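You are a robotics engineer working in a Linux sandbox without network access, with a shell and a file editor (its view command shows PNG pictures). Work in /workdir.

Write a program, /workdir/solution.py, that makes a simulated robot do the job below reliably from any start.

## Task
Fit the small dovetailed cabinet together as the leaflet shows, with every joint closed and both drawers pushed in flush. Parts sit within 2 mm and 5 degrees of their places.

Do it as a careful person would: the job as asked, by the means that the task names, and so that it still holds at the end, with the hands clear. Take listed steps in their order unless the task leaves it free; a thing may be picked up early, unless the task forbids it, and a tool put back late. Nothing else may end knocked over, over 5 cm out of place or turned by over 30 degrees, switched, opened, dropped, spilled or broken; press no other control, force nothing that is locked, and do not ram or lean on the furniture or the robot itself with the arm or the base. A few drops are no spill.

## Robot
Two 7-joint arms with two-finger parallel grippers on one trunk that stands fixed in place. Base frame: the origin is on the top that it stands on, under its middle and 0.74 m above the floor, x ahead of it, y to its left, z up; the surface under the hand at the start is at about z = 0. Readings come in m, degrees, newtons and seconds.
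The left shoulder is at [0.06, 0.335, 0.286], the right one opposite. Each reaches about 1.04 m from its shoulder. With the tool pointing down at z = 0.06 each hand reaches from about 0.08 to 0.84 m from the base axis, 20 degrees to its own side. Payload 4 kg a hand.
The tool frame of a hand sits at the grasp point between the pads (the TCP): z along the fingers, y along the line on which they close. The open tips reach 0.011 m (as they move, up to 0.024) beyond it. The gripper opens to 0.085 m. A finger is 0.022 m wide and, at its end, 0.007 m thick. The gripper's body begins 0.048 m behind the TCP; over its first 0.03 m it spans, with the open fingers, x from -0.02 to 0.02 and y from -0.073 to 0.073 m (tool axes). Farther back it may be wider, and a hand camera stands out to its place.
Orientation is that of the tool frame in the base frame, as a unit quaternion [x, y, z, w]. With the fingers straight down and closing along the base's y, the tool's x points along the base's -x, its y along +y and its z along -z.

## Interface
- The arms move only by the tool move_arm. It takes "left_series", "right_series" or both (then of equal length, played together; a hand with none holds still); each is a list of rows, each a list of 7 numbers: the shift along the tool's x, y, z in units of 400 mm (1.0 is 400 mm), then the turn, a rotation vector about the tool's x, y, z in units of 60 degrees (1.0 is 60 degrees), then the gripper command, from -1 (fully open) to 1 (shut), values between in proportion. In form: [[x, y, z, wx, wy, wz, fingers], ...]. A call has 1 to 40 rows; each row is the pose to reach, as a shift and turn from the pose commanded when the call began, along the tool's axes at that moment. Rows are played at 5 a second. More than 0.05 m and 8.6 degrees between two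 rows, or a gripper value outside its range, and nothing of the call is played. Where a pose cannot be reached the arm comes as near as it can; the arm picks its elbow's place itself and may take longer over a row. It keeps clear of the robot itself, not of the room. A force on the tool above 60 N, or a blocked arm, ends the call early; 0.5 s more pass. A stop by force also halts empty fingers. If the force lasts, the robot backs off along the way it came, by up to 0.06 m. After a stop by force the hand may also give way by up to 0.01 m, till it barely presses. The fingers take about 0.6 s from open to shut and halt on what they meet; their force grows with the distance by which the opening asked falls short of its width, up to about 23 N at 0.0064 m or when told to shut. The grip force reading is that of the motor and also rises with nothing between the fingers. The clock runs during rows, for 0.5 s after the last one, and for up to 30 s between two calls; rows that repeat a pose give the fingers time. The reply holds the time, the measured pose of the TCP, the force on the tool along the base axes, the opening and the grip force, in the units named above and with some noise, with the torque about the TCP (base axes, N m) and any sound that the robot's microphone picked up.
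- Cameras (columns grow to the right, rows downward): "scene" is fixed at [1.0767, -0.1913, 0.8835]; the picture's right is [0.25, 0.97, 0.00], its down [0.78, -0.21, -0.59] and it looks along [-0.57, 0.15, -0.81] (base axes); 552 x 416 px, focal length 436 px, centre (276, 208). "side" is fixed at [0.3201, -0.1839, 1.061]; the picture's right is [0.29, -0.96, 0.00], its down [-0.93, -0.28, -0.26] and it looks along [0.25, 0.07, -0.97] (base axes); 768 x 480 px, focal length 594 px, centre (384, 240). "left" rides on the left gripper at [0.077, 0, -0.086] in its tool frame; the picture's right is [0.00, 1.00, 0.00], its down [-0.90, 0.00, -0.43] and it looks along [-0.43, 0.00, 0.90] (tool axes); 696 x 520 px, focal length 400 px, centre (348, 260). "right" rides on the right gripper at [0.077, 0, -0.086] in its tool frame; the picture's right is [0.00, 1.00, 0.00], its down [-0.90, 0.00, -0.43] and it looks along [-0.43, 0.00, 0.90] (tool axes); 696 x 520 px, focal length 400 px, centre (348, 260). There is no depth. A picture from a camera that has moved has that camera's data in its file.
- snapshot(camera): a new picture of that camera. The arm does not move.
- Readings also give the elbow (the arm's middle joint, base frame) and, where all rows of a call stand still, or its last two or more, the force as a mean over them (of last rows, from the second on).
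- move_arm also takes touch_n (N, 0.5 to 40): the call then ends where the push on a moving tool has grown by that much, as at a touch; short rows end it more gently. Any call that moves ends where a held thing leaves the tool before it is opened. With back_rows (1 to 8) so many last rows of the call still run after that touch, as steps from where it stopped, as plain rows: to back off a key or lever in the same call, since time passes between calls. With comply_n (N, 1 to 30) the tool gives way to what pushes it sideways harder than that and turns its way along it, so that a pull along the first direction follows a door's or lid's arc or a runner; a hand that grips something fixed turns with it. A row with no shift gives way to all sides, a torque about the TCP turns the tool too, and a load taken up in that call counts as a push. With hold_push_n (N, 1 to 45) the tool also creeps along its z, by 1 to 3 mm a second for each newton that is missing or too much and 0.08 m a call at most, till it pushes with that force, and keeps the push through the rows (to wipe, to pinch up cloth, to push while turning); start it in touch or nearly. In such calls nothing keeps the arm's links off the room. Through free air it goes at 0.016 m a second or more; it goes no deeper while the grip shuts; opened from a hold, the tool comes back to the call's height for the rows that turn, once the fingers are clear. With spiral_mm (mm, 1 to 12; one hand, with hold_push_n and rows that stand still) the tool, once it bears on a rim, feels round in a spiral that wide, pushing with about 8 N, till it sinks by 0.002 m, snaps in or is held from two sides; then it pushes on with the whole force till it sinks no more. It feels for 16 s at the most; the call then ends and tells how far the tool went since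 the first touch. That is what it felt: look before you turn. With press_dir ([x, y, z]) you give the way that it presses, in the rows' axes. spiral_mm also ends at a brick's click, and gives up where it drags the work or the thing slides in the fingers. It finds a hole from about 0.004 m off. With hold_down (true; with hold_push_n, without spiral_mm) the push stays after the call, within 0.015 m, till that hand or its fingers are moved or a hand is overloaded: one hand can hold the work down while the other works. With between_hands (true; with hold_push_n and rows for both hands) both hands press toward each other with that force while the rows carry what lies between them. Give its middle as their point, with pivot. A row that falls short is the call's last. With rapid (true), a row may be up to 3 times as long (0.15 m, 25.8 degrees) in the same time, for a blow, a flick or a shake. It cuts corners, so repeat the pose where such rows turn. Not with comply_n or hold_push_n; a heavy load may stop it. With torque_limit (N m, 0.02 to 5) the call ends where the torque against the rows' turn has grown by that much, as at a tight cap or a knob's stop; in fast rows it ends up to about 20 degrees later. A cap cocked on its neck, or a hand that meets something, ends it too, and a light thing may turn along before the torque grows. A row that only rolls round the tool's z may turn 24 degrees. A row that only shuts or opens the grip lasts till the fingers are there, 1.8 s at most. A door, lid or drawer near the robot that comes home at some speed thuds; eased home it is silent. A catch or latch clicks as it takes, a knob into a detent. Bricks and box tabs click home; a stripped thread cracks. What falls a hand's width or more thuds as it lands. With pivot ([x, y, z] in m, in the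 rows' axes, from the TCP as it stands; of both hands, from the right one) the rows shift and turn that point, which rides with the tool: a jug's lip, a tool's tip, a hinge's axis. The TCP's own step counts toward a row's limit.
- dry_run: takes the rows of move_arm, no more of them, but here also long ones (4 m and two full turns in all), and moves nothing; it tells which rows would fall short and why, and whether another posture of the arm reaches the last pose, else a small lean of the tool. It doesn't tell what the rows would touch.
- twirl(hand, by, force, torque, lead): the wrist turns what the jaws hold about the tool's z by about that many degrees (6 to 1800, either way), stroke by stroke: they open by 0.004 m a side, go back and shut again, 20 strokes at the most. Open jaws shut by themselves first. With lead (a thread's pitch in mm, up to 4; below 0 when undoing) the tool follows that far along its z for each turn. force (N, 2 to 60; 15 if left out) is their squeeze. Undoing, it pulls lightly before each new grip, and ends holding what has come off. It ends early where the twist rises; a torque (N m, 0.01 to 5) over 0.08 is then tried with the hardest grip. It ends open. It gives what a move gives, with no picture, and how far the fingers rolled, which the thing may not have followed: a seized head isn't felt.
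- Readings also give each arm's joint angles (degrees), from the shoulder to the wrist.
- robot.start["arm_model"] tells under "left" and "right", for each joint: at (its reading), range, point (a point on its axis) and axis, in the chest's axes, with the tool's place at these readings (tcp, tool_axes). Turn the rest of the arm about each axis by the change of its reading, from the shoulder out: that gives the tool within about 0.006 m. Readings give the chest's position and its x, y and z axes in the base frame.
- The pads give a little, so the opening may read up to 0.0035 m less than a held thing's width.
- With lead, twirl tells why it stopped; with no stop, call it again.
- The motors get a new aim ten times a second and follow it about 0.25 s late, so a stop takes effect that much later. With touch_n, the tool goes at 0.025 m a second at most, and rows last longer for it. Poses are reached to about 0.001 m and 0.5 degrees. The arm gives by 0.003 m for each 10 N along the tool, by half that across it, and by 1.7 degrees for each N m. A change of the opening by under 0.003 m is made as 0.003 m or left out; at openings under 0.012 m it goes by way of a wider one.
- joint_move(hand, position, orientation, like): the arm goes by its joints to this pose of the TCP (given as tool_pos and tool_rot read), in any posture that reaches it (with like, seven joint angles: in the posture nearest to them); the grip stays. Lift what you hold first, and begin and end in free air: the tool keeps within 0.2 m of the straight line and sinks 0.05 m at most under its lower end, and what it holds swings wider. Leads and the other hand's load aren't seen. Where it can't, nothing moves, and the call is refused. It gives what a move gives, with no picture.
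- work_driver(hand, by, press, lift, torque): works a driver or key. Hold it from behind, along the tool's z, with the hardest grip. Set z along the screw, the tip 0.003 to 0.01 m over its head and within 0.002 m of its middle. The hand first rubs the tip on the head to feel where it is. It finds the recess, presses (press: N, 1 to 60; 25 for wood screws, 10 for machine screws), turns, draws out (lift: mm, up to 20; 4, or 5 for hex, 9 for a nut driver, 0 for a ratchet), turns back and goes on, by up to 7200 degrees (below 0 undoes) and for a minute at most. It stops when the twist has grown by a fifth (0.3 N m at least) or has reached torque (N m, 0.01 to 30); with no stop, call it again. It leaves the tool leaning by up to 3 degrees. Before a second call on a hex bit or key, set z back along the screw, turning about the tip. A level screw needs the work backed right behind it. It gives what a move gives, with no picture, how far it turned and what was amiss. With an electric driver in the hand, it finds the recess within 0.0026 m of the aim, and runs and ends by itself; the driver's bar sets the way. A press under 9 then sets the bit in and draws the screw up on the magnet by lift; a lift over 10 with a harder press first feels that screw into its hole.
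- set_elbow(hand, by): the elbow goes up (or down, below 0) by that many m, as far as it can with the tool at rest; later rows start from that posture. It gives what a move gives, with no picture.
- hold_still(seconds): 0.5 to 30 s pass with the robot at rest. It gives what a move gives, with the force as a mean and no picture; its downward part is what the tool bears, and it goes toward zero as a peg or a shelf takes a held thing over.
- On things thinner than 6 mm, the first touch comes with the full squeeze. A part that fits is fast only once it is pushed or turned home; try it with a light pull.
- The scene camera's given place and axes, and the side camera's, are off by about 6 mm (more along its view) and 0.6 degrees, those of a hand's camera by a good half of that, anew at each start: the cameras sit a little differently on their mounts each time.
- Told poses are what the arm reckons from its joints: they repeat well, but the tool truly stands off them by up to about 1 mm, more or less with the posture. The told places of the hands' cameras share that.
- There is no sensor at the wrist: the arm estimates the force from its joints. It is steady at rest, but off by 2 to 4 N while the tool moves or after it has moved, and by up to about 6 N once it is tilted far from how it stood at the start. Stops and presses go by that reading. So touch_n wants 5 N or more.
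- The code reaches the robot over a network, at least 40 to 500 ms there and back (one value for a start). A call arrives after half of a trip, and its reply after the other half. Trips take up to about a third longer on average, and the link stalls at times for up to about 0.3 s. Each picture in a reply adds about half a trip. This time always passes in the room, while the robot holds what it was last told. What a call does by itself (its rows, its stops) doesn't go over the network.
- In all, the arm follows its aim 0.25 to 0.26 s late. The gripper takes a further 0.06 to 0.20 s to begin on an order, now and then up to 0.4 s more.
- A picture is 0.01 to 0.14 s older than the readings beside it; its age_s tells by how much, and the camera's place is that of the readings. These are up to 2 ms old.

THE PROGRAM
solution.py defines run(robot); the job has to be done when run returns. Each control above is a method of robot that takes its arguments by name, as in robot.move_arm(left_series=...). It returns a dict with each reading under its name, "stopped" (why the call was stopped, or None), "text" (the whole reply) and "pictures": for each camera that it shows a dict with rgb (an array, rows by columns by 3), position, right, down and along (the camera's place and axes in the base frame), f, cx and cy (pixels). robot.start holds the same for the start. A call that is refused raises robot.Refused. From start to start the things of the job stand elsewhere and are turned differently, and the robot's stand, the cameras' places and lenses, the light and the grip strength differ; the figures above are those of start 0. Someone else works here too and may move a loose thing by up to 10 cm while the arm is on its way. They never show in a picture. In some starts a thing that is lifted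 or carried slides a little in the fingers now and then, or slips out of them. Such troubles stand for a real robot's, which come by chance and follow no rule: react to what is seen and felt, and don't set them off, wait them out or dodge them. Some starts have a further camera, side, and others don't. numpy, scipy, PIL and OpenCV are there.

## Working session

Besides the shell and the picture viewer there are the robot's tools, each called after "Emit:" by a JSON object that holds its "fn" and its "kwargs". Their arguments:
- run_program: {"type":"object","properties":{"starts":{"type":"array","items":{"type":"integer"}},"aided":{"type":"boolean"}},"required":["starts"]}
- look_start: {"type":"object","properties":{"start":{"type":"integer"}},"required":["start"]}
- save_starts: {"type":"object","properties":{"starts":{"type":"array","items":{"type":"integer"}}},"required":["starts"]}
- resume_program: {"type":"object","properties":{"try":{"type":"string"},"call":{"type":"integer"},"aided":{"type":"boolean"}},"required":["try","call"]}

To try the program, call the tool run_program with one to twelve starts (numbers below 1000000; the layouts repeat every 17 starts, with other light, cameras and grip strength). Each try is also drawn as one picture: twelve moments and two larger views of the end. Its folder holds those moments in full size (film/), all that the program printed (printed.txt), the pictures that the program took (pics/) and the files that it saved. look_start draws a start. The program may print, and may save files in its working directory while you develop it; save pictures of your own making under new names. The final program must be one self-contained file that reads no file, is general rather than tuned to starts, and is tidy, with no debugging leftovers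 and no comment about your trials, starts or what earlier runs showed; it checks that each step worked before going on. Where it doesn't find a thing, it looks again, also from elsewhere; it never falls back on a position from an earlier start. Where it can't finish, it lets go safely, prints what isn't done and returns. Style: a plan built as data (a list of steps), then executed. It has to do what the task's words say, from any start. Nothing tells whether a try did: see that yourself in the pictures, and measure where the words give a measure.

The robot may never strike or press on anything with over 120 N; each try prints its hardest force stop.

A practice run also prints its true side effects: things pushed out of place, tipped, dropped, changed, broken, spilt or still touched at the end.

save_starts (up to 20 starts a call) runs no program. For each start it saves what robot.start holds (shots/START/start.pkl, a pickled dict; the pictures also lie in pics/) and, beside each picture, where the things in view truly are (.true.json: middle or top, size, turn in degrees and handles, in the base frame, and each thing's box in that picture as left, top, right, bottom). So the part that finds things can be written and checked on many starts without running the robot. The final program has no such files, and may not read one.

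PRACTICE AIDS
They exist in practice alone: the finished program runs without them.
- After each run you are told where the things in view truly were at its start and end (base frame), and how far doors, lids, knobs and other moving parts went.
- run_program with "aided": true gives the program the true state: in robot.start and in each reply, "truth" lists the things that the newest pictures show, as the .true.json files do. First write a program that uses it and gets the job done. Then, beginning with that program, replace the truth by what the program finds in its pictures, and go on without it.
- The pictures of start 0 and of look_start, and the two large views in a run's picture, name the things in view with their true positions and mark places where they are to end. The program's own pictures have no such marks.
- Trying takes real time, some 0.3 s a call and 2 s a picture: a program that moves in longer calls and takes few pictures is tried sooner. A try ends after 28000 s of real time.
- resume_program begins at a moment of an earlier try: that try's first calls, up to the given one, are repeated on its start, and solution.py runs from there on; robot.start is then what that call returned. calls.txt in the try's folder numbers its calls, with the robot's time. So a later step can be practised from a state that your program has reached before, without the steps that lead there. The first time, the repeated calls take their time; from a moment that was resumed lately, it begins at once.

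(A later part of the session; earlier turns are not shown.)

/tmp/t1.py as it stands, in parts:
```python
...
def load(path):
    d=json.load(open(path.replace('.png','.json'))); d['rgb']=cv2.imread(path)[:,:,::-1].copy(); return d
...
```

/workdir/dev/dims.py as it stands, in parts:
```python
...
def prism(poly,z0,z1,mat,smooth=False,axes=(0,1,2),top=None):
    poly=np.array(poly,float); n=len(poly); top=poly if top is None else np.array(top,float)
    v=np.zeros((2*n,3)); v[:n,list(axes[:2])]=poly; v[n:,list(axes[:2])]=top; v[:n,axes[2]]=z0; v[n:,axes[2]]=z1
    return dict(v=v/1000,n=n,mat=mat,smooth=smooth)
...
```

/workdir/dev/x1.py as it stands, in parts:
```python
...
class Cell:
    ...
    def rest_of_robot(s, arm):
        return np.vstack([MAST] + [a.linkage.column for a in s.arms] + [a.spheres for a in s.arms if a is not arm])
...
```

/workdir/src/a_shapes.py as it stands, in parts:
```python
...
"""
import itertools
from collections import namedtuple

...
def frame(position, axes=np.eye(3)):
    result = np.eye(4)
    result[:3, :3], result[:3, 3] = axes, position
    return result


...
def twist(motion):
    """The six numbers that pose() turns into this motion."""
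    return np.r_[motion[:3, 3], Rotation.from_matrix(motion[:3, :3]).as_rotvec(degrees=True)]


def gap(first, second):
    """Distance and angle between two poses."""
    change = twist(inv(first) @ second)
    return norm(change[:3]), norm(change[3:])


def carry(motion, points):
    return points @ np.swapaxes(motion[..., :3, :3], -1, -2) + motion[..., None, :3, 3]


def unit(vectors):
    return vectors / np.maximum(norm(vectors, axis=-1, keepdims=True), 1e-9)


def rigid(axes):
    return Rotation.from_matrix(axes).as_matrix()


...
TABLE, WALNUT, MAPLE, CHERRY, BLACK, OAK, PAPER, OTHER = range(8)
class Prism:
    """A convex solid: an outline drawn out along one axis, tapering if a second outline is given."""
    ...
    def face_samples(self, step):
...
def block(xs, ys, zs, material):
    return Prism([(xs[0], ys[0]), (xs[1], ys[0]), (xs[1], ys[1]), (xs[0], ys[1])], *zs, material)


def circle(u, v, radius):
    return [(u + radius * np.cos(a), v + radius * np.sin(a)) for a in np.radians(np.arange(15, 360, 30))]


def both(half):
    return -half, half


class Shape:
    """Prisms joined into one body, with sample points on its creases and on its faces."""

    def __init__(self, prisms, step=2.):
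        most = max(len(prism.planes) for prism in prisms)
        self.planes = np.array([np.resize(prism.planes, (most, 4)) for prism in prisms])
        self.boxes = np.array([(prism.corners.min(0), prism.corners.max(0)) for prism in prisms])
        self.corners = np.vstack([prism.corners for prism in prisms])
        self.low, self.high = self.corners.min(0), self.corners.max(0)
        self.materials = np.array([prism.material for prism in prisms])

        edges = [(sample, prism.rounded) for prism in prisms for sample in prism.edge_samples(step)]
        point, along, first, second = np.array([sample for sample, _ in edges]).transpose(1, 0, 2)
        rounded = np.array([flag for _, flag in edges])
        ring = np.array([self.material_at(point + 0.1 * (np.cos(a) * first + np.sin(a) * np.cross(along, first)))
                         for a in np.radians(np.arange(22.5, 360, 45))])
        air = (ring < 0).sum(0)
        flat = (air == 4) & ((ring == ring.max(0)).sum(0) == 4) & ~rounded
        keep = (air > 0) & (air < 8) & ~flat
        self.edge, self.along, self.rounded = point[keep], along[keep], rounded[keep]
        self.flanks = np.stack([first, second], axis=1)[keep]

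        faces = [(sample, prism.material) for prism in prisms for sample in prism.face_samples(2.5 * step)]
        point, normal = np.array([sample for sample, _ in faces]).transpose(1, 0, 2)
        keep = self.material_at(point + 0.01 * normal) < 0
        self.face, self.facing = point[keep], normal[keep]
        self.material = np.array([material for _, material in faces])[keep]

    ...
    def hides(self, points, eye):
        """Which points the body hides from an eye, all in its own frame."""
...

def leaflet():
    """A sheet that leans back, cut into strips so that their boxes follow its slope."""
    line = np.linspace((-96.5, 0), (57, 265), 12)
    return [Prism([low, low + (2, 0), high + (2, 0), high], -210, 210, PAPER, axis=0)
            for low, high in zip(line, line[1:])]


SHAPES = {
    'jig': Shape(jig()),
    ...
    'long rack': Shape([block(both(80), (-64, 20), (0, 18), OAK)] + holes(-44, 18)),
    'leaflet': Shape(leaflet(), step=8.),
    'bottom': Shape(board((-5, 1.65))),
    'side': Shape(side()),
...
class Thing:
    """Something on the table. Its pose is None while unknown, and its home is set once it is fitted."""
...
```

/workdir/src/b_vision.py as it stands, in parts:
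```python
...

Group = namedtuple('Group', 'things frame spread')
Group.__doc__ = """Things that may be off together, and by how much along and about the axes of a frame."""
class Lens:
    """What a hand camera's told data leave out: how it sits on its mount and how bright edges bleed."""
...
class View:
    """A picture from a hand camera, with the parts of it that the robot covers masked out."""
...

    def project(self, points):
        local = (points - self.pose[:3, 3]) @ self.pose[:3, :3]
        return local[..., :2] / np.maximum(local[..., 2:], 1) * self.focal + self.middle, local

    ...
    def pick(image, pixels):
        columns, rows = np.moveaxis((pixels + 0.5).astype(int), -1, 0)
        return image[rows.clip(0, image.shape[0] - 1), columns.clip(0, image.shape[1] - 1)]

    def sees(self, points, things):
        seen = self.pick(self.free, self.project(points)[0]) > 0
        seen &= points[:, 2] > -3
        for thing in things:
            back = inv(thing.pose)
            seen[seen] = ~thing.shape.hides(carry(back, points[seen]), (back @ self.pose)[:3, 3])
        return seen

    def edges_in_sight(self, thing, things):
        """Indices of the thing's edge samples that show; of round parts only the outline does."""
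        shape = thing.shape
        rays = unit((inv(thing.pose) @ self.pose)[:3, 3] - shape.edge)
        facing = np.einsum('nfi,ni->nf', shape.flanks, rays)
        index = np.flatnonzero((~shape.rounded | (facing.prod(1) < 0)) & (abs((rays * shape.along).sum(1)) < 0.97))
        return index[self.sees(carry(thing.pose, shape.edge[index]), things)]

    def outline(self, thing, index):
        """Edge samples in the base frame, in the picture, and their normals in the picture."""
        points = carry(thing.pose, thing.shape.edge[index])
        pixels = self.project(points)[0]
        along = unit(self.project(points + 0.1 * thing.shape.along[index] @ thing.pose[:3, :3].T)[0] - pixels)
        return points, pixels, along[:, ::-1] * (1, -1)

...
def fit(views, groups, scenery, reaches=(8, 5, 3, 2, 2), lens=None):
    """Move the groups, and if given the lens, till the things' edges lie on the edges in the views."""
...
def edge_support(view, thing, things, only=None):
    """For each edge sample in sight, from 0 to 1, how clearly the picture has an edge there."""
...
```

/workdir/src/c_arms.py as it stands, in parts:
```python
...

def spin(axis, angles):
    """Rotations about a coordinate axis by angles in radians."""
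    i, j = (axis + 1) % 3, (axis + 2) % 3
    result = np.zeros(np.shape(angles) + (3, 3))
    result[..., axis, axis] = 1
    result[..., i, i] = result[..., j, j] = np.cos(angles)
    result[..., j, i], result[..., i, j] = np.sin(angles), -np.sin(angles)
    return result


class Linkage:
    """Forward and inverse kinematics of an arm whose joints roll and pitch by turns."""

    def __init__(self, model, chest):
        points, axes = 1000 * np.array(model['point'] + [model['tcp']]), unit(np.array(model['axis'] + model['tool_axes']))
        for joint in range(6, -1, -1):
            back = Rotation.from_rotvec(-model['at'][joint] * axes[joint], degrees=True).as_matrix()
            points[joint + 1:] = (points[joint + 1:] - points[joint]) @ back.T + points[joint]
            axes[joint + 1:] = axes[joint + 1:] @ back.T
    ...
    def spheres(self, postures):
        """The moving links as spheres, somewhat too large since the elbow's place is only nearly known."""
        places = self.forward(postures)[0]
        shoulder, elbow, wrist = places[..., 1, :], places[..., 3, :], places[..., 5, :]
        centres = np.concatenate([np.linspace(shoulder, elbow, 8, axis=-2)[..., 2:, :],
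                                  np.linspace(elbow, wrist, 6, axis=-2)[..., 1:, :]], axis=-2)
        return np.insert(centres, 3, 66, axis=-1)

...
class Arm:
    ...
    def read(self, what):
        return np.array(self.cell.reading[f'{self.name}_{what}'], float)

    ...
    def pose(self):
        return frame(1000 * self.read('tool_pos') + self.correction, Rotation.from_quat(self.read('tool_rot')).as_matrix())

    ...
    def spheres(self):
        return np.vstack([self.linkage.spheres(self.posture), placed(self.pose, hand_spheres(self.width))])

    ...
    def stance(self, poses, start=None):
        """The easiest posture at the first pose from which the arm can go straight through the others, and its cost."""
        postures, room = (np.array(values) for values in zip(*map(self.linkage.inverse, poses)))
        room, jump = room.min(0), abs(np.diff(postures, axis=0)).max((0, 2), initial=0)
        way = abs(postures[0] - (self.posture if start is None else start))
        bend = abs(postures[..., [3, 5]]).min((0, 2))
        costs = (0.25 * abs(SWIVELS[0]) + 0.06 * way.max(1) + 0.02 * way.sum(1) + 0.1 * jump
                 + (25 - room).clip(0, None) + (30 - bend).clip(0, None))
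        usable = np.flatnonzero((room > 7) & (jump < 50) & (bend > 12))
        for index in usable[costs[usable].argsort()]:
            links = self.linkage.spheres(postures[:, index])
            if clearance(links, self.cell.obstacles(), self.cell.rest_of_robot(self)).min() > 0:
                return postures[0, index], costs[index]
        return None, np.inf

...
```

```bash
cd /workdir; python3 - <<'E'
s=open('src/c_arms.py').read()
s=s.replace('''"""The moving links as spheres, somewhat too large since the elbow's place is only nearly known."""''','''"""The moving links as spheres."""''').replace("np.insert(centres, 3, 66, axis=-1)","np.insert(centres, 3, 54, axis=-1)").replace("self.cell.rest_of_robot(self)).min() > 0:","self.cell.rest_of_robot(self)).min() > 20:")
open('src/c_arms.py','w').write(s)
E
cat > dev/off.py <<'E'
import sys,glob,pickle,time,os
for f in sorted(glob.glob('/workdir/src/[a-z]_*.py')): exec(compile(open(f).read(),f,'exec'))
np.set_printoptions(suppress=True,precision=2,linewidth=220)
def mkview(d,rgb,lens):
    T=d['told']; v=View(dict(right=T[:3,0],down=T[:3,1],along=T[:3,2],position=T[:3,3]/1000,f=d['focal'],cx=d['middle'][0]+.5,cy=d['middle'][1]+.5,rgb=rgb),lens); v.free=d['free'].copy(); return v
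def survey(path):
    out,th=pickle.load(open(path,'rb')); L={'left':Lens(),'right':Lens()}
    return [mkview(d,rgb,L[n]) for n,d,rgb in out],[Thing(k,p) for k,p in th],L
def draw(v,things,scale=1,allthings=None):
    im=cv2.resize((v.rgb[:,:,::-1]*255*np.where(v.free,1,.6)[...,None]).astype(np.uint8),None,fx=scale,fy=scale,interpolation=cv2.INTER_CUBIC)
    for t in things:
        if t.pose is None: continue
        i=v.edges_in_sight(t,allthings or [x for x in things if x.pose is not None])
        for u in v.outline(t,i)[1][::(2 if scale<2 else 1)]: cv2.circle(im,tuple(np.round(((u+.5)*scale-.5)*16).astype(int).tolist()),8,(0,255,0),-1,cv2.LINE_8,4)
    return im
def grid(ims,cols):
    h=max(i.shape[0] for i in ims); w=max(i.shape[1] for i in ims); ims=[cv2.copyMakeBorder(i,0,h-i.shape[0],0,w-i.shape[1],0) for i in ims]
    ims+=[ims[0]*0]*(-len(ims)%cols); return np.vstack([np.hstack(ims[i:i+cols]) for i in range(0,len(ims),cols)])
E
cat > /tmp/t2.py <<'E'
exec(open('/workdir/dev/off.py').read())
ALL=[]
for p in sorted(glob.glob('/workdir/runs/00[89]*/survey.pkl')):
    V,T,L=survey(p)
    for n,lens in L.items():
        vs=[v for v in V if v.lens is lens]; small=[t for t in T if t.kind!='leaflet']
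        fit(vs,[Group(small,pose(300),(1,1,.5,.1,.1,.1))],T,(14,10,6,4,3),lens)
        fit(vs,[Group([t],frame(t.centre),(1,1,.5,.3,.3,1)) for t in T],T,(4,3,2),lens)
        high=vs[0]; tab=np.median(high.rgb[high.free>0],axis=0)
        print(p[14:26],n,twist(lens.mount),round(lens.bleed,2),tab*255,np.median(vs[1].rgb[vs[1].free>0],axis=0)*255)
        for v in vs:
            for t in T:
                P=carry(t.pose,t.shape.face); N=t.shape.facing@t.pose[:3,:3].T
                ok=(unit(v.pose[:3,3]-P)*N).sum(1)>.35; ok[ok]=v.sees(P[ok],T)
                c=v.pick(v.rgb,v.project(P[ok])[0])
                ALL.append((p,n,t.kind,c,t.shape.material[ok],N[ok,2]))
            P=np.c_[np.random.uniform((100,-350),(450,350),(1500,2)),np.zeros(1500)]; ok=v.sees(P,T); ALL.append((p,n,'table',v.pick(v.rgb,v.project(P[ok])[0]),np.zeros(ok.sum(),int),np.ones(ok.sum())))
    if '33' in p: cv2.imwrite('/tmp/m.png',grid([draw(v,T) for v in V[4:]],2))
pickle.dump(ALL,open('/tmp/col.pkl','wb'))
E
python3 /tmp/t2.py
```

```text
008_start1/s left [ 2.17 -1.49  3.73 -0.54  0.95  0.63] 0.12 [186. 135.  89.] [151. 111.  79.]
008_start1/s right [ 3.65  1.27  2.87 -0.07  0.17 -0.43] 0.01 [177. 141. 106.] [180. 147. 117.]
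009_start17/ left [ 1.87 -1.04 -2.83 -0.22 -0.27 -0.05] 0.15 [133. 100.  73.] [154. 118.  81.]
009_start17/ right [2.76 0.61 6.02 0.05 0.13 0.39] -0.0 [167. 130.  92.] [159. 122.  84.]
009_start19/ left [-0.99 -0.94  6.1  -0.29 -0.18  0.3 ] -0.06 [135. 109.  82.] [126. 103.  84.]
009_start19/ right [ 1.83 -3.3   3.31 -0.13  0.01 -0.21] -0.01 [132. 111.  83.] [127. 108.  85.]
009_start20/ left [ 0.31  1.95  3.64  0.12 -0.19  0.25] -0.03 [158. 131.  99.] [141. 115.  95.]
009_start20/ right [ 1.55  2.13  0.46 -0.13 -0.42  0.22] 0.05 [153. 111.  79.] [151. 111.  84.]
009_start21/ left [ 1.5   1.8   0.15  0.26 -0.17  0.31] 0.05 [174. 138.  97.] [158. 128.  99.]
009_start21/ right [-0.9   1.96 11.42  0.02 -0.2  -0.73] 0.14 [153. 126.  94.] [140. 117.  95.]
009_start23/ left [-2.28 -2.01 -5.71 -0.12 -0.13  0.15] -0.01 [167. 129.  93.] [126.  96.  79.]
009_start23/ right [ 1.54  5.18 -0.15  0.5  -0.29 -0.08] 0.17 [159. 122.  84.] [141. 109.  81.]
009_start24/ left [ 3.43 -2.17  1.46 -0.14  0.03  0.13] -0.12 [149. 118.  81.] [159. 122.  86.]
009_start24/ right [-0.68  1.07 -0.69 -0.25  0.02  0.12] 0.14 [146. 112.  79.] [158. 123.  86.]
009_start27/ left [ 0.53 -1.23  4.6  -0.07 -0.07 -0.11] 0.04 [186. 139.  98.] [165. 127.  94.]
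009_start27/ right [ 0.24  1.23  1.59  0.14  0.3  -0.22] 0.07 [175. 134.  94.] [172. 136. 104.]
009_start31/ left [-2.76  3.72 -3.14 -0.07 -0.52 -0.05] -0.02 [141. 111.  81.] [116.  95.  76.]
009_start31/ right [ 1.28 -1.87  0.86 -0.59  0.29 -0.42] 0.05 [143. 113.  83.] [130. 105.  84.]
009_start32/ left [-1.21 -1.06 -2.3   0.5  -0.08 -0.01] 0.04 [183. 141. 103.] [161. 132. 106.]
009_start32/ right [-3.04  1.46  6.04  0.04 -0.01 -0.11] 0.03 [170. 130.  95.] [175. 140. 109.]
009_start33/ left [ 0.16  1.47  2.44  0.03 -0.03 -0.23] -0.01 [127. 112.  87.] [129. 111.  91.]
009_start33/ right [-5.06  0.49 -1.4   0.32 -0.   -0.56] 0.04 [130. 107.  81.] [126. 103.  82.]
```

View /tmp/m.png

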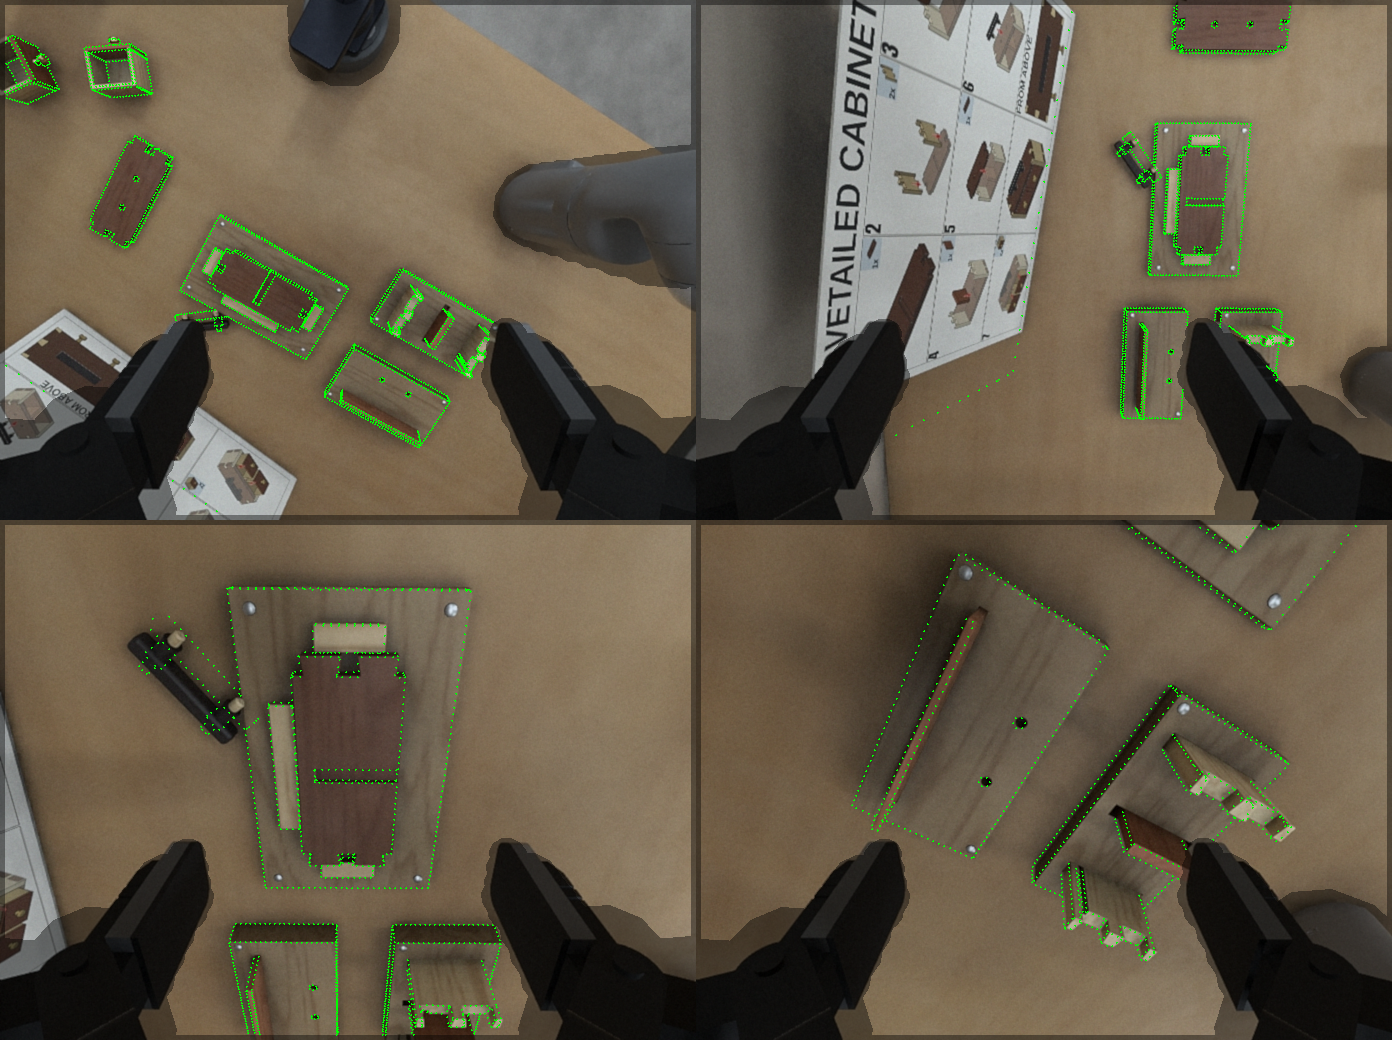

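```bash
cd /workdir; cat > /tmp/t3.py <<'E'
exec(open('/workdir/dev/off.py').read())
A=pickle.load(open('/tmp/col.pkl','rb'))
def feat(c): l=np.log(c+.015); return np.stack([l[...,0]-l[...,1],l[...,2]-l[...,1],l[...,1]],-1)
tab={}
for p,n,k,c,m,z in A:
    if k=='table': tab.setdefault((p,n),[]).append(c)
tab={k:np.median(feat(np.vstack(v)),0) for k,v in tab.items()}
print(np.array(list(tab.values())).mean(0),np.array(list(tab.values())).std(0))
D={}
for p,n,k,c,m,z in A:
    if k=='handle' and '33' in p: continue
    f=feat(c)-tab[p,n]
    for mm in set(m):
        for up in (0,1): D.setdefault((mm,k,up),[]).append(f[(m==mm)&((z>.45)==up)])
for k in sorted(D):
    f=np.vstack(D[k])
    if len(f)>200: print(k[0],k[1].ljust(10),k[2],str(len(f)).ljust(6),*[np.percentile(f[:,i],[5,25,50,75,95]) for i in range(3)])
im=np.zeros((600,1500,3),np.uint8)+255
col={0:(0,160,255),1:(0,0,140),2:(0,200,0),3:(0,0,255),4:(0,0,0),5:(200,120,0),6:(200,0,200),7:(160,160,160)}
for k in sorted(D,key=lambda k:k[0]==0):
    f=np.vstack(D[k]); f=f[np.random.permutation(len(f))[:1500]]
    if k[0]==7: continue
    for a,b,c in f:
        cv2.circle(im,(int(250+a*500),int(300-b*500)),0,col[k[0]]); cv2.circle(im,(int(750+a*500),int(150-c*200)),0,col[k[0]]); cv2.circle(im,(int(1250+b*500),int(150-c*200)),0,col[k[0]])
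cv2.imwrite('/tmp/m.png',im)
E
python3 /tmp/t3.py
```

```text
[ 0.25 -0.32 -0.72] [0.04 0.04 0.08]
0 table      1 54682  [-0.03 -0.01  0.    0.02  0.04] [-0.05 -0.02  0.    0.02  0.05] [-0.37 -0.11  0.    0.08  0.18]
1 bottom     0 1661   [-0.07  0.14  0.24  0.37  0.73] [-0.85 -0.31 -0.13  0.01  0.11] [-2.54 -1.86 -1.35 -0.96  0.07]
1 bottom     1 21874  [0.05 0.08 0.11 0.14 0.18] [0.   0.05 0.1  0.13 0.16] [-0.76 -0.58 -0.42 -0.31 -0.2 ]
1 top        0 1384   [0.09 0.21 0.28 0.35 0.62] [-0.8  -0.33 -0.2  -0.1   0.02] [-2.28 -1.74 -1.46 -1.19 -0.82]
1 top        1 14404  [0.05 0.08 0.11 0.15 0.18] [0.   0.05 0.09 0.13 0.16] [-0.62 -0.5  -0.4  -0.3  -0.2 ]
2 drawer     0 6913   [-0.06 -0.02  0.01  0.06  0.11] [-0.24 -0.13 -0.07 -0.02  0.02] [-1.01 -0.68 -0.42 -0.17  0.1 ]
2 drawer     1 2208   [-0.19 -0.12 -0.11 -0.09 -0.07] [0.05 0.08 0.09 0.11 0.12] [0.26 0.38 0.45 0.52 0.61]
2 handle     0 201    [-0.05 -0.01  0.01  0.05  0.14] [-0.23 -0.09 -0.02  0.03  0.08] [-1.58 -1.05 -0.8  -0.6  -0.33]
2 jig        0 543    [-0.04  0.01  0.05  0.11  0.26] [-0.66 -0.22 -0.09 -0.03  0.03] [-1.57 -1.02 -0.74 -0.46 -0.21]
2 jig        1 6324   [-0.1  -0.08 -0.07 -0.05 -0.02] [0.01 0.04 0.06 0.08 0.1 ] [-0.07  0.15  0.25  0.34  0.44]
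2 side       0 5468   [-0.05 -0.02 -0.    0.03  0.08] [-0.2  -0.09 -0.05 -0.02  0.01] [-0.96 -0.5  -0.34 -0.18 -0.02]
2 side       1 2214   [-0.16 -0.12 -0.1  -0.09 -0.07] [0.04 0.06 0.08 0.09 0.11] [0.11 0.28 0.37 0.46 0.58]
3 back panel 0 2922   [0.18 0.21 0.23 0.25 0.31] [-0.23 -0.12 -0.09 -0.07 -0.04] [-1.19 -0.78 -0.65 -0.54 -0.42]
3 back panel 1 1487   [0.09 0.13 0.16 0.18 0.21] [-0.05 -0.02  0.01  0.03  0.07] [-0.4  -0.24 -0.15 -0.07  0.04]
3 divider    0 2348   [0.21 0.29 0.32 0.35 0.41] [-0.36 -0.25 -0.2  -0.16 -0.1 ] [-1.5  -1.23 -1.09 -0.98 -0.84]
3 divider    1 1015   [0.12 0.16 0.18 0.21 0.24] [-0.02  0.    0.03  0.05  0.08] [-0.37 -0.24 -0.17 -0.08  0.02]
3 drawer     0 2513   [0.14 0.26 0.31 0.37 0.46] [-0.52 -0.31 -0.23 -0.15 -0.06] [-1.64 -1.35 -1.17 -0.97 -0.69]
3 drawer     1 927    [0.13 0.15 0.17 0.21 0.24] [-0.05 -0.01  0.03  0.05  0.08] [-0.34 -0.21 -0.12 -0.05  0.03]
4 handle     0 1424   [-0.07 -0.01  0.04  0.11  0.27] [-0.4  -0.08  0.03  0.1   0.2 ] [-2.28 -1.8  -1.53 -1.18 -0.53]
4 handle     1 2633   [-0.17 -0.14 -0.11 -0.05  0.04] [0.01 0.15 0.23 0.27 0.29] [-1.2  -0.92 -0.73 -0.59 -0.44]
5 jig        0 827    [0.01 0.09 0.13 0.19 0.36] [-0.92 -0.38 -0.24 -0.14  0.  ] [-1.71 -1.47 -1.24 -0.92 -0.54]
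5 jig        1 35016  [-0.08 -0.06 -0.04 -0.02  0.01] [0.   0.03 0.05 0.08 0.11] [-0.41 -0.19 -0.07  0.04  0.14]
5 long rack  0 2635   [0.   0.04 0.07 0.1  0.15] [-0.27 -0.17 -0.12 -0.07 -0.02] [-1.29 -1.03 -0.89 -0.76 -0.54]
5 long rack  1 29769  [-0.06 -0.04 -0.02 -0.01  0.05] [-0.02  0.02  0.04  0.06  0.09] [-0.66 -0.32 -0.17 -0.07  0.05]
5 wide rack  0 3237   [0.01 0.07 0.11 0.16 0.23] [-0.47 -0.27 -0.18 -0.11 -0.  ] [-1.59 -1.37 -1.11 -0.86 -0.57]
5 wide rack  1 20420  [-0.07 -0.05 -0.04 -0.02  0.01] [0.   0.04 0.06 0.08 0.11] [-0.53 -0.32 -0.19 -0.07  0.07]
6 leaflet    1 5686   [-0.22 -0.19 -0.17 -0.07  0.09] [-0.01  0.14  0.23  0.25  0.26] [-0.75 -0.13  0.34  0.5   0.6 ]
7 drawer     1 4112   [-0.13 -0.1  -0.08 -0.05  0.05] [-0.18  0.04  0.07  0.09  0.12] [-0.71 -0.4  -0.24 -0.09  0.32]
```

View /tmp/m.png

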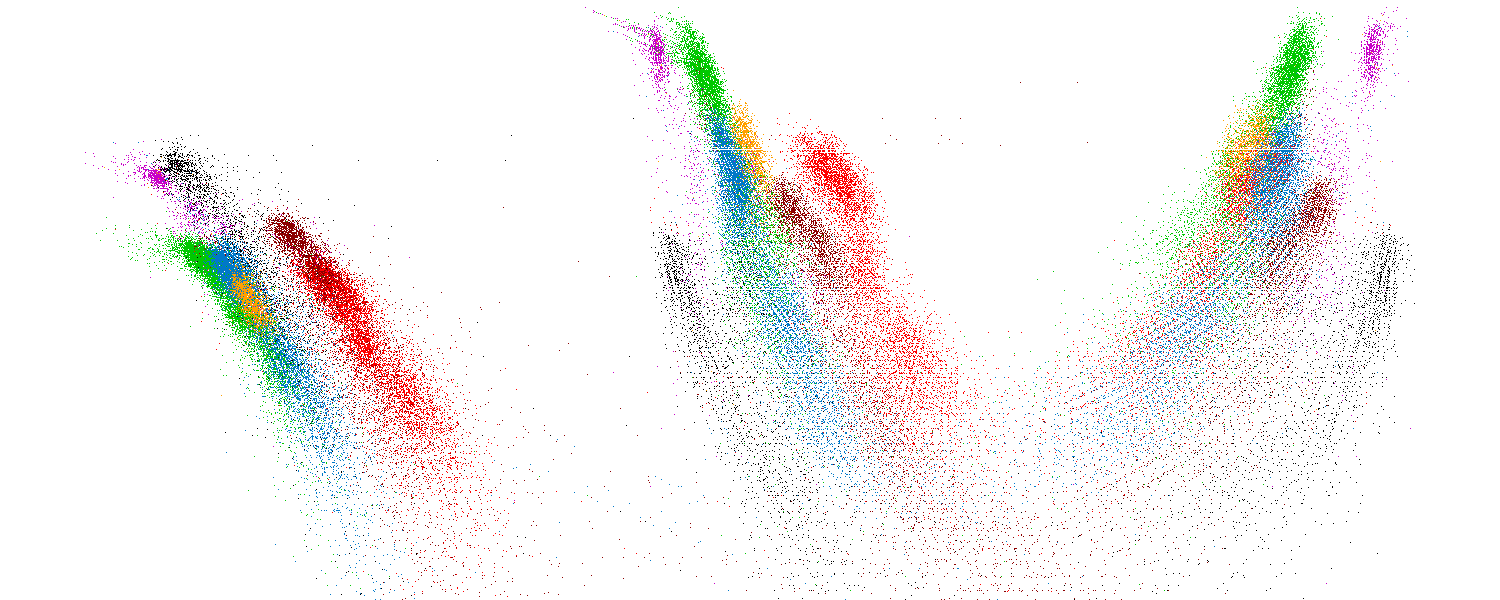

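```bash
cd /workdir; python3 - <<'E'
s=open('src/a_shapes.py').read()
old=s[s.index("def leaflet():"):s.index("SHAPES = {")]
new='''def leaflet():
    return [Prism([(-96.5, 0), (-94.5, 0), (59, 265), (57, 265)], -210, 210, PAPER, axis=0)]


'''
s=s.replace(old,new)
s=s.replace("    'leaflet': Shape(leaflet(), step=8.),\n","""    'leaflet': Shape(leaflet(), step=6., boxes=[[(-210, -97 + 0.58 * z, 0), (210, 97, z + 15)] for z in range(0, 265, 15)]),
    'wall': Shape([block(both(2000), (0, 500), both(2000), OTHER)], step=2000.),
""")
s=s.replace("def __init__(self, prisms, step=2.):","def __init__(self, prisms, step=2., boxes=None):").replace("self.boxes = np.array([(prism.corners.min(0), prism.corners.max(0)) for prism in prisms])","self.boxes = np.array(boxes or [(prism.corners.min(0), prism.corners.max(0)) for prism in prisms])")
s=s.replace("self.low, self.high = self.corners.min(0), self.corners.max(0)","self.low, self.high = self.boxes[:, 0].min(0), self.boxes[:, 1].max(0)")
s=s.replace("for prism in prisms for sample in prism.face_samples(2.5 * step)]","for prism in prisms for sample in prism.face_samples(2 * step)]")
open('src/a_shapes.py','w').write(s)
s=open('src/b_vision.py').read()
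s=s.replace('''Group = namedtuple(''','''# Upward faces against the table: mean and spread of log(red / green), log(blue / green) and log(green).
COLOURS = {
    TABLE: ((0, 0, 0), (.03, .04, .25)),
    WALNUT: ((.115, .095, -.42), (.04, .05, .18)),
    MAPLE: ((-.10, .08, .38), (.04, .04, .14)),
    CHERRY: ((.18, .02, -.17), (.045, .05, .16)),
    BLACK: ((-.11, .22, -.80), (.06, .07, .25)),
    OAK: ((-.04, .05, -.13), (.025, .03, .22)),
    PAPER: ((-.18, .24, .40), (.04, .04, .18)),
}

Group = namedtuple(''',1)
s=s.replace('''    def project(self, points):''','''    @functools.cached_property
    def likeness(self):
        """For each material a picture of how well each pixel has its colour, from 0 to 1."""
        red, green, blue = np.log(cv2.GaussianBlur(self.rgb, (0, 0), 0.7) + 0.015).transpose(2, 0, 1)
        colour = np.dstack([red - green, blue - green, green])
        if self.lens.table_colour is None:
            shown, table = colour[self.free > 0][::7], np.array([0.25, -0.32, -0.72])
            for width in (2, 2, 1.5, 1, 1):
                weights = np.exp(-np.square((shown - table) / (width * np.array([.06, .06, .5]))).sum(1))
                table = np.average(shown, axis=0, weights=weights + 1e-12)
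            self.lens.table_colour = table
        colour -= self.lens.table_colour
        return np.array([np.exp(-np.square((colour - mean) / spread).sum(2) / 8) for mean, spread in COLOURS.values()],
                        np.float32)

    def project(self, points):''',1)
s=s.replace("return image[rows.clip(0, image.shape[0] - 1), columns.clip(0, image.shape[1] - 1)]","return image[rows.clip(0, image.shape[0] - 1), columns.clip(0, image.shape[1] - 1)]")
s+='''class Pattern:
    """The colours that some things show from above, in a frame on the table under their most telling patch."""

    def __init__(self, things):
        points, normals, materials = (np.concatenate(values) for values in zip(*(
            (carry(thing.pose, thing.shape.face), thing.shape.facing @ thing.pose[:3, :3].T, thing.shape.material)
            for thing in things)))
        up = (normals[:, 2] > 0.45) & (materials != OTHER)
        for thing in things:
            up[up] = ~thing.shape.hides(carry(inv(thing.pose), points[up]), (inv(thing.pose) @ (0, 0, 5000, 1))[:3])
        points, normals, materials = points[up], normals[up], materials[up]
        self.key = next(material for material in (PAPER, WALNUT, CHERRY, BLACK, MAPLE) if material in materials)
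        patch, slope = points[materials == self.key], normals[materials == self.key]
        anchor = patch[norm(patch - patch.mean(0), axis=1).argmin()]
        self.height, self.size = anchor[2], np.sqrt(np.linalg.eigvalsh(np.cov(patch.T)).clip(1, None))[1:]
        random = np.random.default_rng(0)
        around = patch[random.integers(len(patch), size=3000)] + random.normal(0, 4 + self.size[0] / 5, (3000, 3))
        around -= np.outer((around - anchor) @ unit(slope.mean(0)), unit(slope.mean(0)))
        around = around[cKDTree(patch).query(around)[0] > 5 + self.size[0] / 10][:60]
        self.patches = [(material, random.permutation(points[materials == material])[:60] - anchor * (1, 1, 0))
                        for material in set(materials.tolist())]
        self.border = around - anchor * (1, 1, 0)
        self.things = [(thing.kind, frame(-anchor * (1, 1, 0)) @ thing.pose) for thing in things]

    def at(self, place):
        return [Thing(kind, pose(*place[:2], rz=place[2]) @ offset) for kind, offset in self.things]

    def match(self, view, places):
        """How well the picture has the pattern at each place (x, y, heading), from 0 to 1."""
        axes, score = spin(2, np.radians(places[:, 2])), 1
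        for material, points in self.patches + [(None, self.border)]:
            pixels = view.project(points @ axes.transpose(0, 2, 1) + (places * (1, 1, 0))[:, None])[0]
            free = view.pick(view.free, pixels)
            alike = view.pick(view.likeness[self.key if material is None else material], pixels)
            if material is None:
                alike = 1 - alike
            share = ((alike * free).sum(1) + 0.1) / (free.sum(1) + 0.3 * (len(points) - free.sum(1)) + 1)
            score = score * share ** (1 if material in (None, self.key) else 0.5)
        return score

    def places(self, view, scenery, near=None, count=4):
        """The best few distinct places for the pattern in a picture."""
        rows, columns = np.nonzero((view.likeness[self.key] > 0.35) & (view.free > 0))
        rays = np.c_[(np.c_[columns, rows] - view.middle) / view.focal, np.ones(len(rows))] @ view.pose[:3, :3].T
        rays, pitch = rays[rays[:, 2] < -0.3], max(2.5, self.size[0] / 2.5)
        seeds = view.pose[:3, 3] + rays * ((self.height - view.pose[2, 3]) / rays[:, 2:])
        seeds = seeds[np.unique(np.round(seeds[:, :2] / pitch), axis=0, return_index=True)[1]]
        seeds = seeds[view.sees(seeds, scenery) & (norm(seeds[:, :2] - (near[0][:2] if near else 0), axis=1) < (near[1] if near else 1150))]
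        if not len(seeds):
            return []
        random = np.random.default_rng(0)
        seeds = random.permutation(seeds)[:1500]
        places = np.c_[np.repeat(seeds[:, :2], 24, axis=0), (np.arange(24) * 15 + random.uniform(0, 15, (len(seeds), 1))).ravel()]
        scores, result = self.match(view, places), []
        while len(result) < count and scores.max() > 0.03:
            best = places[scores.argmax()]
            scores[(norm((places - best)[:, :2], axis=1) < 3 * pitch + self.size[1] / 2)
                   & (np.cos(np.radians(places[:, 2] - best[2])) > 0.8)] = 0
            for scale in (1, 0.6, 0.35, 0.2):
                tries = best + scale * random.normal(0, (pitch, pitch, 8), (200, 3))
                best = tries[self.match(view, tries).argsort()[-8:]].mean(0)
            result.append(best)
        return result


def grade(views, things, scenery):
    """How surely the things are where they are thought to be, from 0 to 1, by their edges and their colours."""
    blockers, edges, colours = list(dict.fromkeys(things + scenery)), [], []
    for view, thing in itertools.product(views, things):
        edges.append(edge_support(view, thing, blockers))
        up = (thing.shape.facing @ thing.pose[2, :3] > 0.45) & (thing.shape.material != OTHER)
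        points = carry(thing.pose, thing.shape.face[up])
        seen = view.sees(points, blockers)
        alike = view.pick(view.likeness.transpose(1, 2, 0), view.project(points[seen])[0])
        colours.append(alike[np.arange(seen.sum()), thing.shape.material[up][seen]])
    edges, colours = np.concatenate(edges), np.concatenate(colours)
    return edges.sum() / (len(edges) + 15), (colours.sum() + 1) / (len(colours) + 2)


'''
open('src/b_vision.py','w').write(s)
s=open('src/a_shapes.py').read().replace("import itertools\n","import functools\nimport itertools\n")
c=open('src/c_arms.py').read(); sp=c[c.index("def spin("):c.index("class Linkage")]; open('src/c_arms.py','w').write(c.replace(sp,''))
s=s.replace("def rigid(axes):",sp+"def rigid(axes):"); open('src/a_shapes.py','w').write(s)
E
cat > /tmp/t4.py <<'E'
exec(open('/workdir/dev/off.py').read())
PAT={'leaflet':[Thing('leaflet',pose())],'jig':[Thing('jig',pose()),Thing('bottom',pose(z=14))],
'wide rack':[Thing('wide rack',pose()),Thing('side',pose(55,0,35.8)),Thing('side',pose(-55,0,35.8,ry=180)),Thing('divider',pose(z=28.7))],
'long rack':[Thing('long rack',pose()),Thing('back panel',pose(z=27.7))],'top':[Thing('top',pose(z=5))],'drawer':[Thing('drawer',pose(z=19.5))],'handle':[Thing('handle',pose(z=14.5))]}
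PAT={k:Pattern(v) for k,v in PAT.items()}
for k,p in PAT.items(): print(k,p.size,[(m,len(x)) for m,x in p.patches],len(p.border))
for p in sorted(glob.glob('/workdir/runs/00[89]*/survey.pkl'))[int(sys.argv[1])::3]:
    V,T,L=survey(p); print(p)
    for t in T:
        if t.kind=='leaflet': t.pose[2,3]=0
    for v in V[:2]:
      found=[]; line=''
      for k,pat in PAT.items():
        t0=time.time(); res=[]
        for pl in pat.places(v,found):
            th=pat.at(pl); fit([v],[Group(th,frame(th[0].centre),(8,8,4,.5,.5,5))],found,(8,5,3,2) if k=='leaflet' else (4,3,2,2))
            g=grade([v],th,found); tr=min((t for t in T if t.kind==k),key=lambda t:norm(t.centre-th[0].centre))
            res.append((g[0]*g[1]**.5,g,pat.match(v,pl[None])[0],gap(tr.pose,th[0].pose),th))
        res.sort(key=lambda r:-r[0])
        print('  ',k.ljust(10),' | '.join('e%.2f c%.2f m%.2f d%.0f a%.0f'%(*r[1],r[2],*r[3]) for r in res[:3]),'t%.1f'%(time.time()-t0))
        if res and res[0][0]>.3: found+=res[0][4]
E
python3 /tmp/t4.py 0
```

```text
leaflet [ 93.01 121.26] [(6, 60)] 60
jig [17.17 38.95] [(1, 60), (2, 60), (5, 60)] 60
wide rack [ 2.04 14.11] [(2, 60), (3, 24), (5, 60)] 60
long rack [ 1.   37.52] [(3, 32), (5, 60)] 60
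top [17.2  39.01] [(1, 60)] 60
drawer [ 1.   16.73] [(2, 32), (3, 14)] 60
handle [ 3.46 20.9 ] [(4, 60)] 60
/workdir/runs/008_start1/survey.pkl
   leaflet    e0.35 c0.55 m0.45 d101 a97 | e0.18 c0.62 m0.35 d79 a52 | e0.17 c0.47 m0.36 d75 a63 t0.2
   jig        e0.81 c0.81 m0.59 d5 a0 | e0.75 c0.78 m0.50 d5 a180 | e0.48 c0.69 m0.32 d22 a0 t0.8
   wide rack  e0.21 c0.54 m0.21 d371 a69 | e0.20 c0.55 m0.25 d379 a73 | e0.20 c0.55 m0.22 d394 a69 t0.6
   long rack  e0.87 c0.70 m0.61 d6 a0 | e0.70 c0.63 m0.50 d19 a0 | e0.60 c0.39 m0.44 d7 a178 t0.4
   top        e0.88 c0.80 m0.56 d6 a0 | e0.87 c0.80 m0.54 d6 a180 | e0.23 c0.66 m0.45 d28 a34 t0.3
   drawer     e0.78 c0.83 m0.69 d3 a0 | e0.80 c0.72 m0.52 d4 a0 | e0.49 c0.45 m0.37 d14 a0 t0.4
   handle     e0.78 c0.79 m0.71 d6 a1 | e0.78 c0.79 m0.69 d6 a179 | e0.50 c0.70 m0.60 d4 a179 t0.3
   leaflet    e0.39 c0.68 m0.42 d97 a180 | e0.27 c0.48 m0.43 d81 a4 | e0.25 c0.55 m0.47 d51 a173 t0.2
   jig        e0.84 c0.78 m0.53 d3 a0 | e0.74 c0.74 m0.47 d1 a180 | e0.48 c0.61 m0.28 d24 a1 t0.4
   wide rack  e0.18 c0.47 m0.23 d385 a110 | e0.17 c0.48 m0.23 d386 a66 | e0.15 c0.45 m0.18 d562 a139 t0.6
   long rack  e0.67 c0.63 m0.52 d14 a1 | e0.65 c0.61 m0.47 d19 a0 | e0.55 c0.57 m0.40 d30 a0 t0.5
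   top        e0.41 c0.19 m0.50 d194 a145 | e0.42 c0.16 m0.41 d194 a35 | e0.32 c0.14 m0.41 d248 a151 t0.2
   drawer     e0.78 c0.93 m0.79 d4 a0 | e0.83 c0.66 m0.64 d4 a0 | e0.46 c0.53 m0.41 d8 a0 t0.3
   handle     e0.75 c0.77 m0.73 d3 a179 | e0.49 c0.69 m0.70 d13 a2 | e0.36 c0.75 m0.48 d491 a70 t0.3
/workdir/runs/009_start20/survey.pkl
   leaflet    e0.31 c0.62 m0.30 d210 a175 | e0.15 c0.69 m0.27 d164 a146 | e0.18 c0.34 m0.27 d125 a78 t0.2
   jig        e0.85 c0.85 m0.64 d5 a1 | e0.78 c0.82 m0.52 d5 a180 | e0.38 c0.70 m0.28 d271 a152 t0.5
   wide rack  e0.87 c0.79 m0.61 d6 a0 | e0.83 c0.79 m0.60 d6 a180 | e0.69 c0.78 m0.46 d6 a1 t0.6
   long rack  e0.81 c0.75 m0.57 d6 a0 | e0.43 c0.37 m0.42 d6 a180 | e0.29 c0.59 m0.45 d34 a0 t0.4
   top        e0.89 c0.79 m0.70 d4 a180 | e0.56 c0.77 m0.66 d4 a0 | e0.54 c0.77 m0.61 d4 a0 t0.2
   drawer     e0.80 c0.92 m0.71 d4 a1 | e0.79 c0.75 m0.62 d4 a0 | e0.27 c0.49 m0.43 d30 a180 t0.3
   handle     e0.78 c0.78 m0.67 d5 a180 | e0.78 c0.77 m0.65 d5 a0 | e0.33 c0.78 m0.75 d517 a163 t0.2
   leaflet    e0.12 c0.67 m0.51 d23 a161 | e0.13 c0.58 m0.47 d98 a14 | e0.12 c0.59 m0.44 d96 a142 t0.2
   jig        e0.87 c0.70 m0.48 d4 a0 | e0.80 c0.67 m0.41 d4 a180 | e0.48 c0.64 m0.29 d17 a0 t0.4
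   wide rack  e0.23 c0.50 m0.19 d211 a41 | e0.21 c0.50 m0.18 d211 a139 | e0.20 c0.51 m0.16 d216 a145 t0.2
   long rack  e0.19 c0.57 m0.30 d280 a49 | e0.17 c0.52 m0.31 d281 a50 | e0.16 c0.53 m0.29 d124 a57 t0.2
   top        e0.44 c0.49 m0.35 d17 a0 | e0.39 c0.08 m0.50 d270 a40 | e0.16 c0.15 m0.35 d258 a93 t0.2
   drawer     e0.85 c0.78 m0.69 d3 a0 | e0.76 c0.85 m0.69 d2 a0 | e0.44 c0.45 m0.36 d10 a1 t0.1
   handle     e0.28 c0.95 m0.44 d649 a22 | e0.24 c0.90 m0.43 d626 a22 | e0.23 c0.89 m0.43 d662 a21 t0.4
/workdir/runs/009_start24/survey.pkl
   leaflet    e0.26 c0.62 m0.37 d62 a121 | e0.17 c0.54 m0.27 d196 a106 | e0.12 c0.53 m0.33 d175 a69 t0.1
   jig        e0.81 c0.79 m0.28 d6 a0 | e0.35 c0.66 m0.26 d268 a151 | e0.32 c0.65 m0.21 d268 a29 t0.4
   wide rack  e0.17 c0.51 m0.24 d502 a117 | e0.17 c0.51 m0.25 d502 a63 | e0.12 c0.51 m0.21 d495 a64 t0.3
   long rack  e0.15 c0.56 m0.32 d437 a72 | e0.13 c0.47 m0.33 d429 a70 | e0.12 c0.51 m0.30 d434 a108 t0.2
   top        e0.76 c0.66 m0.59 d7 a0 | e0.76 c0.66 m0.58 d7 a180 | e0.38 c0.54 m0.50 d36 a180 t0.2
   drawer     e0.81 c0.91 m0.82 d4 a0 | e0.79 c0.83 m0.69 d3 a0 | e0.60 c0.58 m0.48 d8 a0 t0.1
   handle     e0.35 c0.58 m0.48 d524 a55 | e0.26 c0.71 m0.62 d405 a10 | e0.26 c0.69 m0.62 d408 a170 t0.3
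   leaflet    e0.23 c0.64 m0.44 d184 a137 | e0.18 c0.75 m0.48 d29 a141 | e0.19 c0.61 m0.42 d23 a4 t0.2
   jig        e0.84 c0.75 m0.54 d5 a0 | e0.74 c0.73 m0.48 d5 a180 | e0.40 c0.62 m0.23 d28 a180 t0.5
   wide rack  e0.78 c0.70 m0.53 d4 a0 | e0.72 c0.70 m0.51 d4 a180 | e0.47 c0.64 m0.40 d3 a1 t0.6
   long rack  e0.87 c0.76 m0.56 d4 a0 | e0.55 c0.73 m0.49 d26 a0 | e0.45 c0.69 m0.42 d37 a0 t0.4
   top        e0.87 c0.94 m0.78 d3 a0 | e0.86 c0.94 m0.77 d3 a180 | e0.38 c0.80 m0.66 d24 a0 t0.2
   drawer     e0.86 c0.91 m0.63 d4 a0 | e0.86 c0.91 m0.48 d4 a0 | e0.82 c0.90 m0.68 d4 a0 t0.3
   handle     e0.77 c0.67 m0.57 d4 a180 | e0.77 c0.67 m0.57 d4 a0 | e0.30 c0.67 m0.60 d414 a170 t0.3
/workdir/runs/009_start32/survey.pkl
   leaflet    e0.25 c0.44 m0.46 d207 a178 | e0.14 c0.83 m0.29 d88 a106 | e0.20 c0.39 m0.25 d153 a115 t0.2
   jig        e0.87 c0.83 m0.61 d5 a0 | e0.81 c0.81 m0.52 d5 a180 | e0.25 c0.53 m0.22 d56 a75 t0.7
   wide rack  e0.92 c0.76 m0.49 d7 a0 | e0.92 c0.76 m0.58 d7 a0 | e0.89 c0.76 m0.47 d7 a180 t0.5
   long rack  e0.66 c0.67 m0.52 d13 a0 | e0.61 c0.63 m0.45 d10 a0 | e0.52 c0.58 m0.40 d37 a0 t0.4
   top        e0.88 c0.61 m0.47 d4 a0 | e0.62 c0.54 m0.52 d245 a89 | e0.53 c0.59 m0.52 d10 a180 t0.3
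   drawer     e0.87 c0.85 m0.64 d5 a0 | e0.79 c0.83 m0.66 d7 a0 | e0.58 c0.47 m0.36 d12 a1 t0.4
   handle     e0.78 c0.67 m0.66 d7 a180 | e0.64 c0.79 m0.66 d181 a82 | e0.34 c0.74 m0.75 d324 a2 t0.3
   leaflet    e0.34 c0.64 m0.53 d114 a180 | e0.21 c0.53 m0.47 d61 a1 | e0.19 c0.52 m0.42 d206 a44 t0.2
   jig        e0.88 c0.71 m0.47 d4 a0 | e0.78 c0.68 m0.44 d4 a180 | e0.54 c0.64 m0.31 d17 a0 t0.4
   wide rack  e0.22 c0.45 m0.25 d249 a82 | e0.20 c0.45 m0.25 d250 a98 | e0.19 c0.45 m0.22 d241 a84 t0.4
   long rack  e0.25 c0.47 m0.24 d122 a169 | e0.24 c0.46 m0.26 d127 a10 | e0.17 c0.44 m0.26 d162 a3 t0.3
   top        e0.42 c0.63 m0.49 d19 a2 | e0.37 c0.64 m0.42 d14 a161 | e0.26 c0.60 m0.44 d24 a15 t0.2
   drawer     e0.82 c0.54 m0.51 d5 a1 | e0.47 c0.39 m0.29 d16 a1 | e0.43 c0.33 m0.20 d15 a1 t0.2
   handle     e0.47 c0.88 m0.49 d306 a175 | e0.42 c0.86 m0.48 d310 a175 | e0.45 c0.73 m0.45 d314 a7 t0.4
```

```bash
cd /workdir; cat > /tmp/t5.py <<'E'
exec(open('/workdir/dev/off.py').read())
ims=[]
for s in ('008_start1','009_start24','009_start32'):
    V,T,L=survey(f'/workdir/runs/{s}/survey.pkl'); lf=[t for t in T if t.kind=='leaflet']; lf[0].pose[2,3]=0
    for v in V[:2]:
        ims+=[cv2.resize(draw(v,lf,2),None,fx=.25,fy=.25,interpolation=cv2.INTER_AREA),cv2.resize((v.likeness[[BLACK,PAPER,WALNUT]].transpose(1,2,0)*255).astype(np.uint8),None,fx=.5,fy=.5,interpolation=cv2.INTER_AREA)]
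cv2.imwrite('/tmp/m.png',grid(ims,4))
E
python3 /tmp/t5.py
```

```text
(no output)
```

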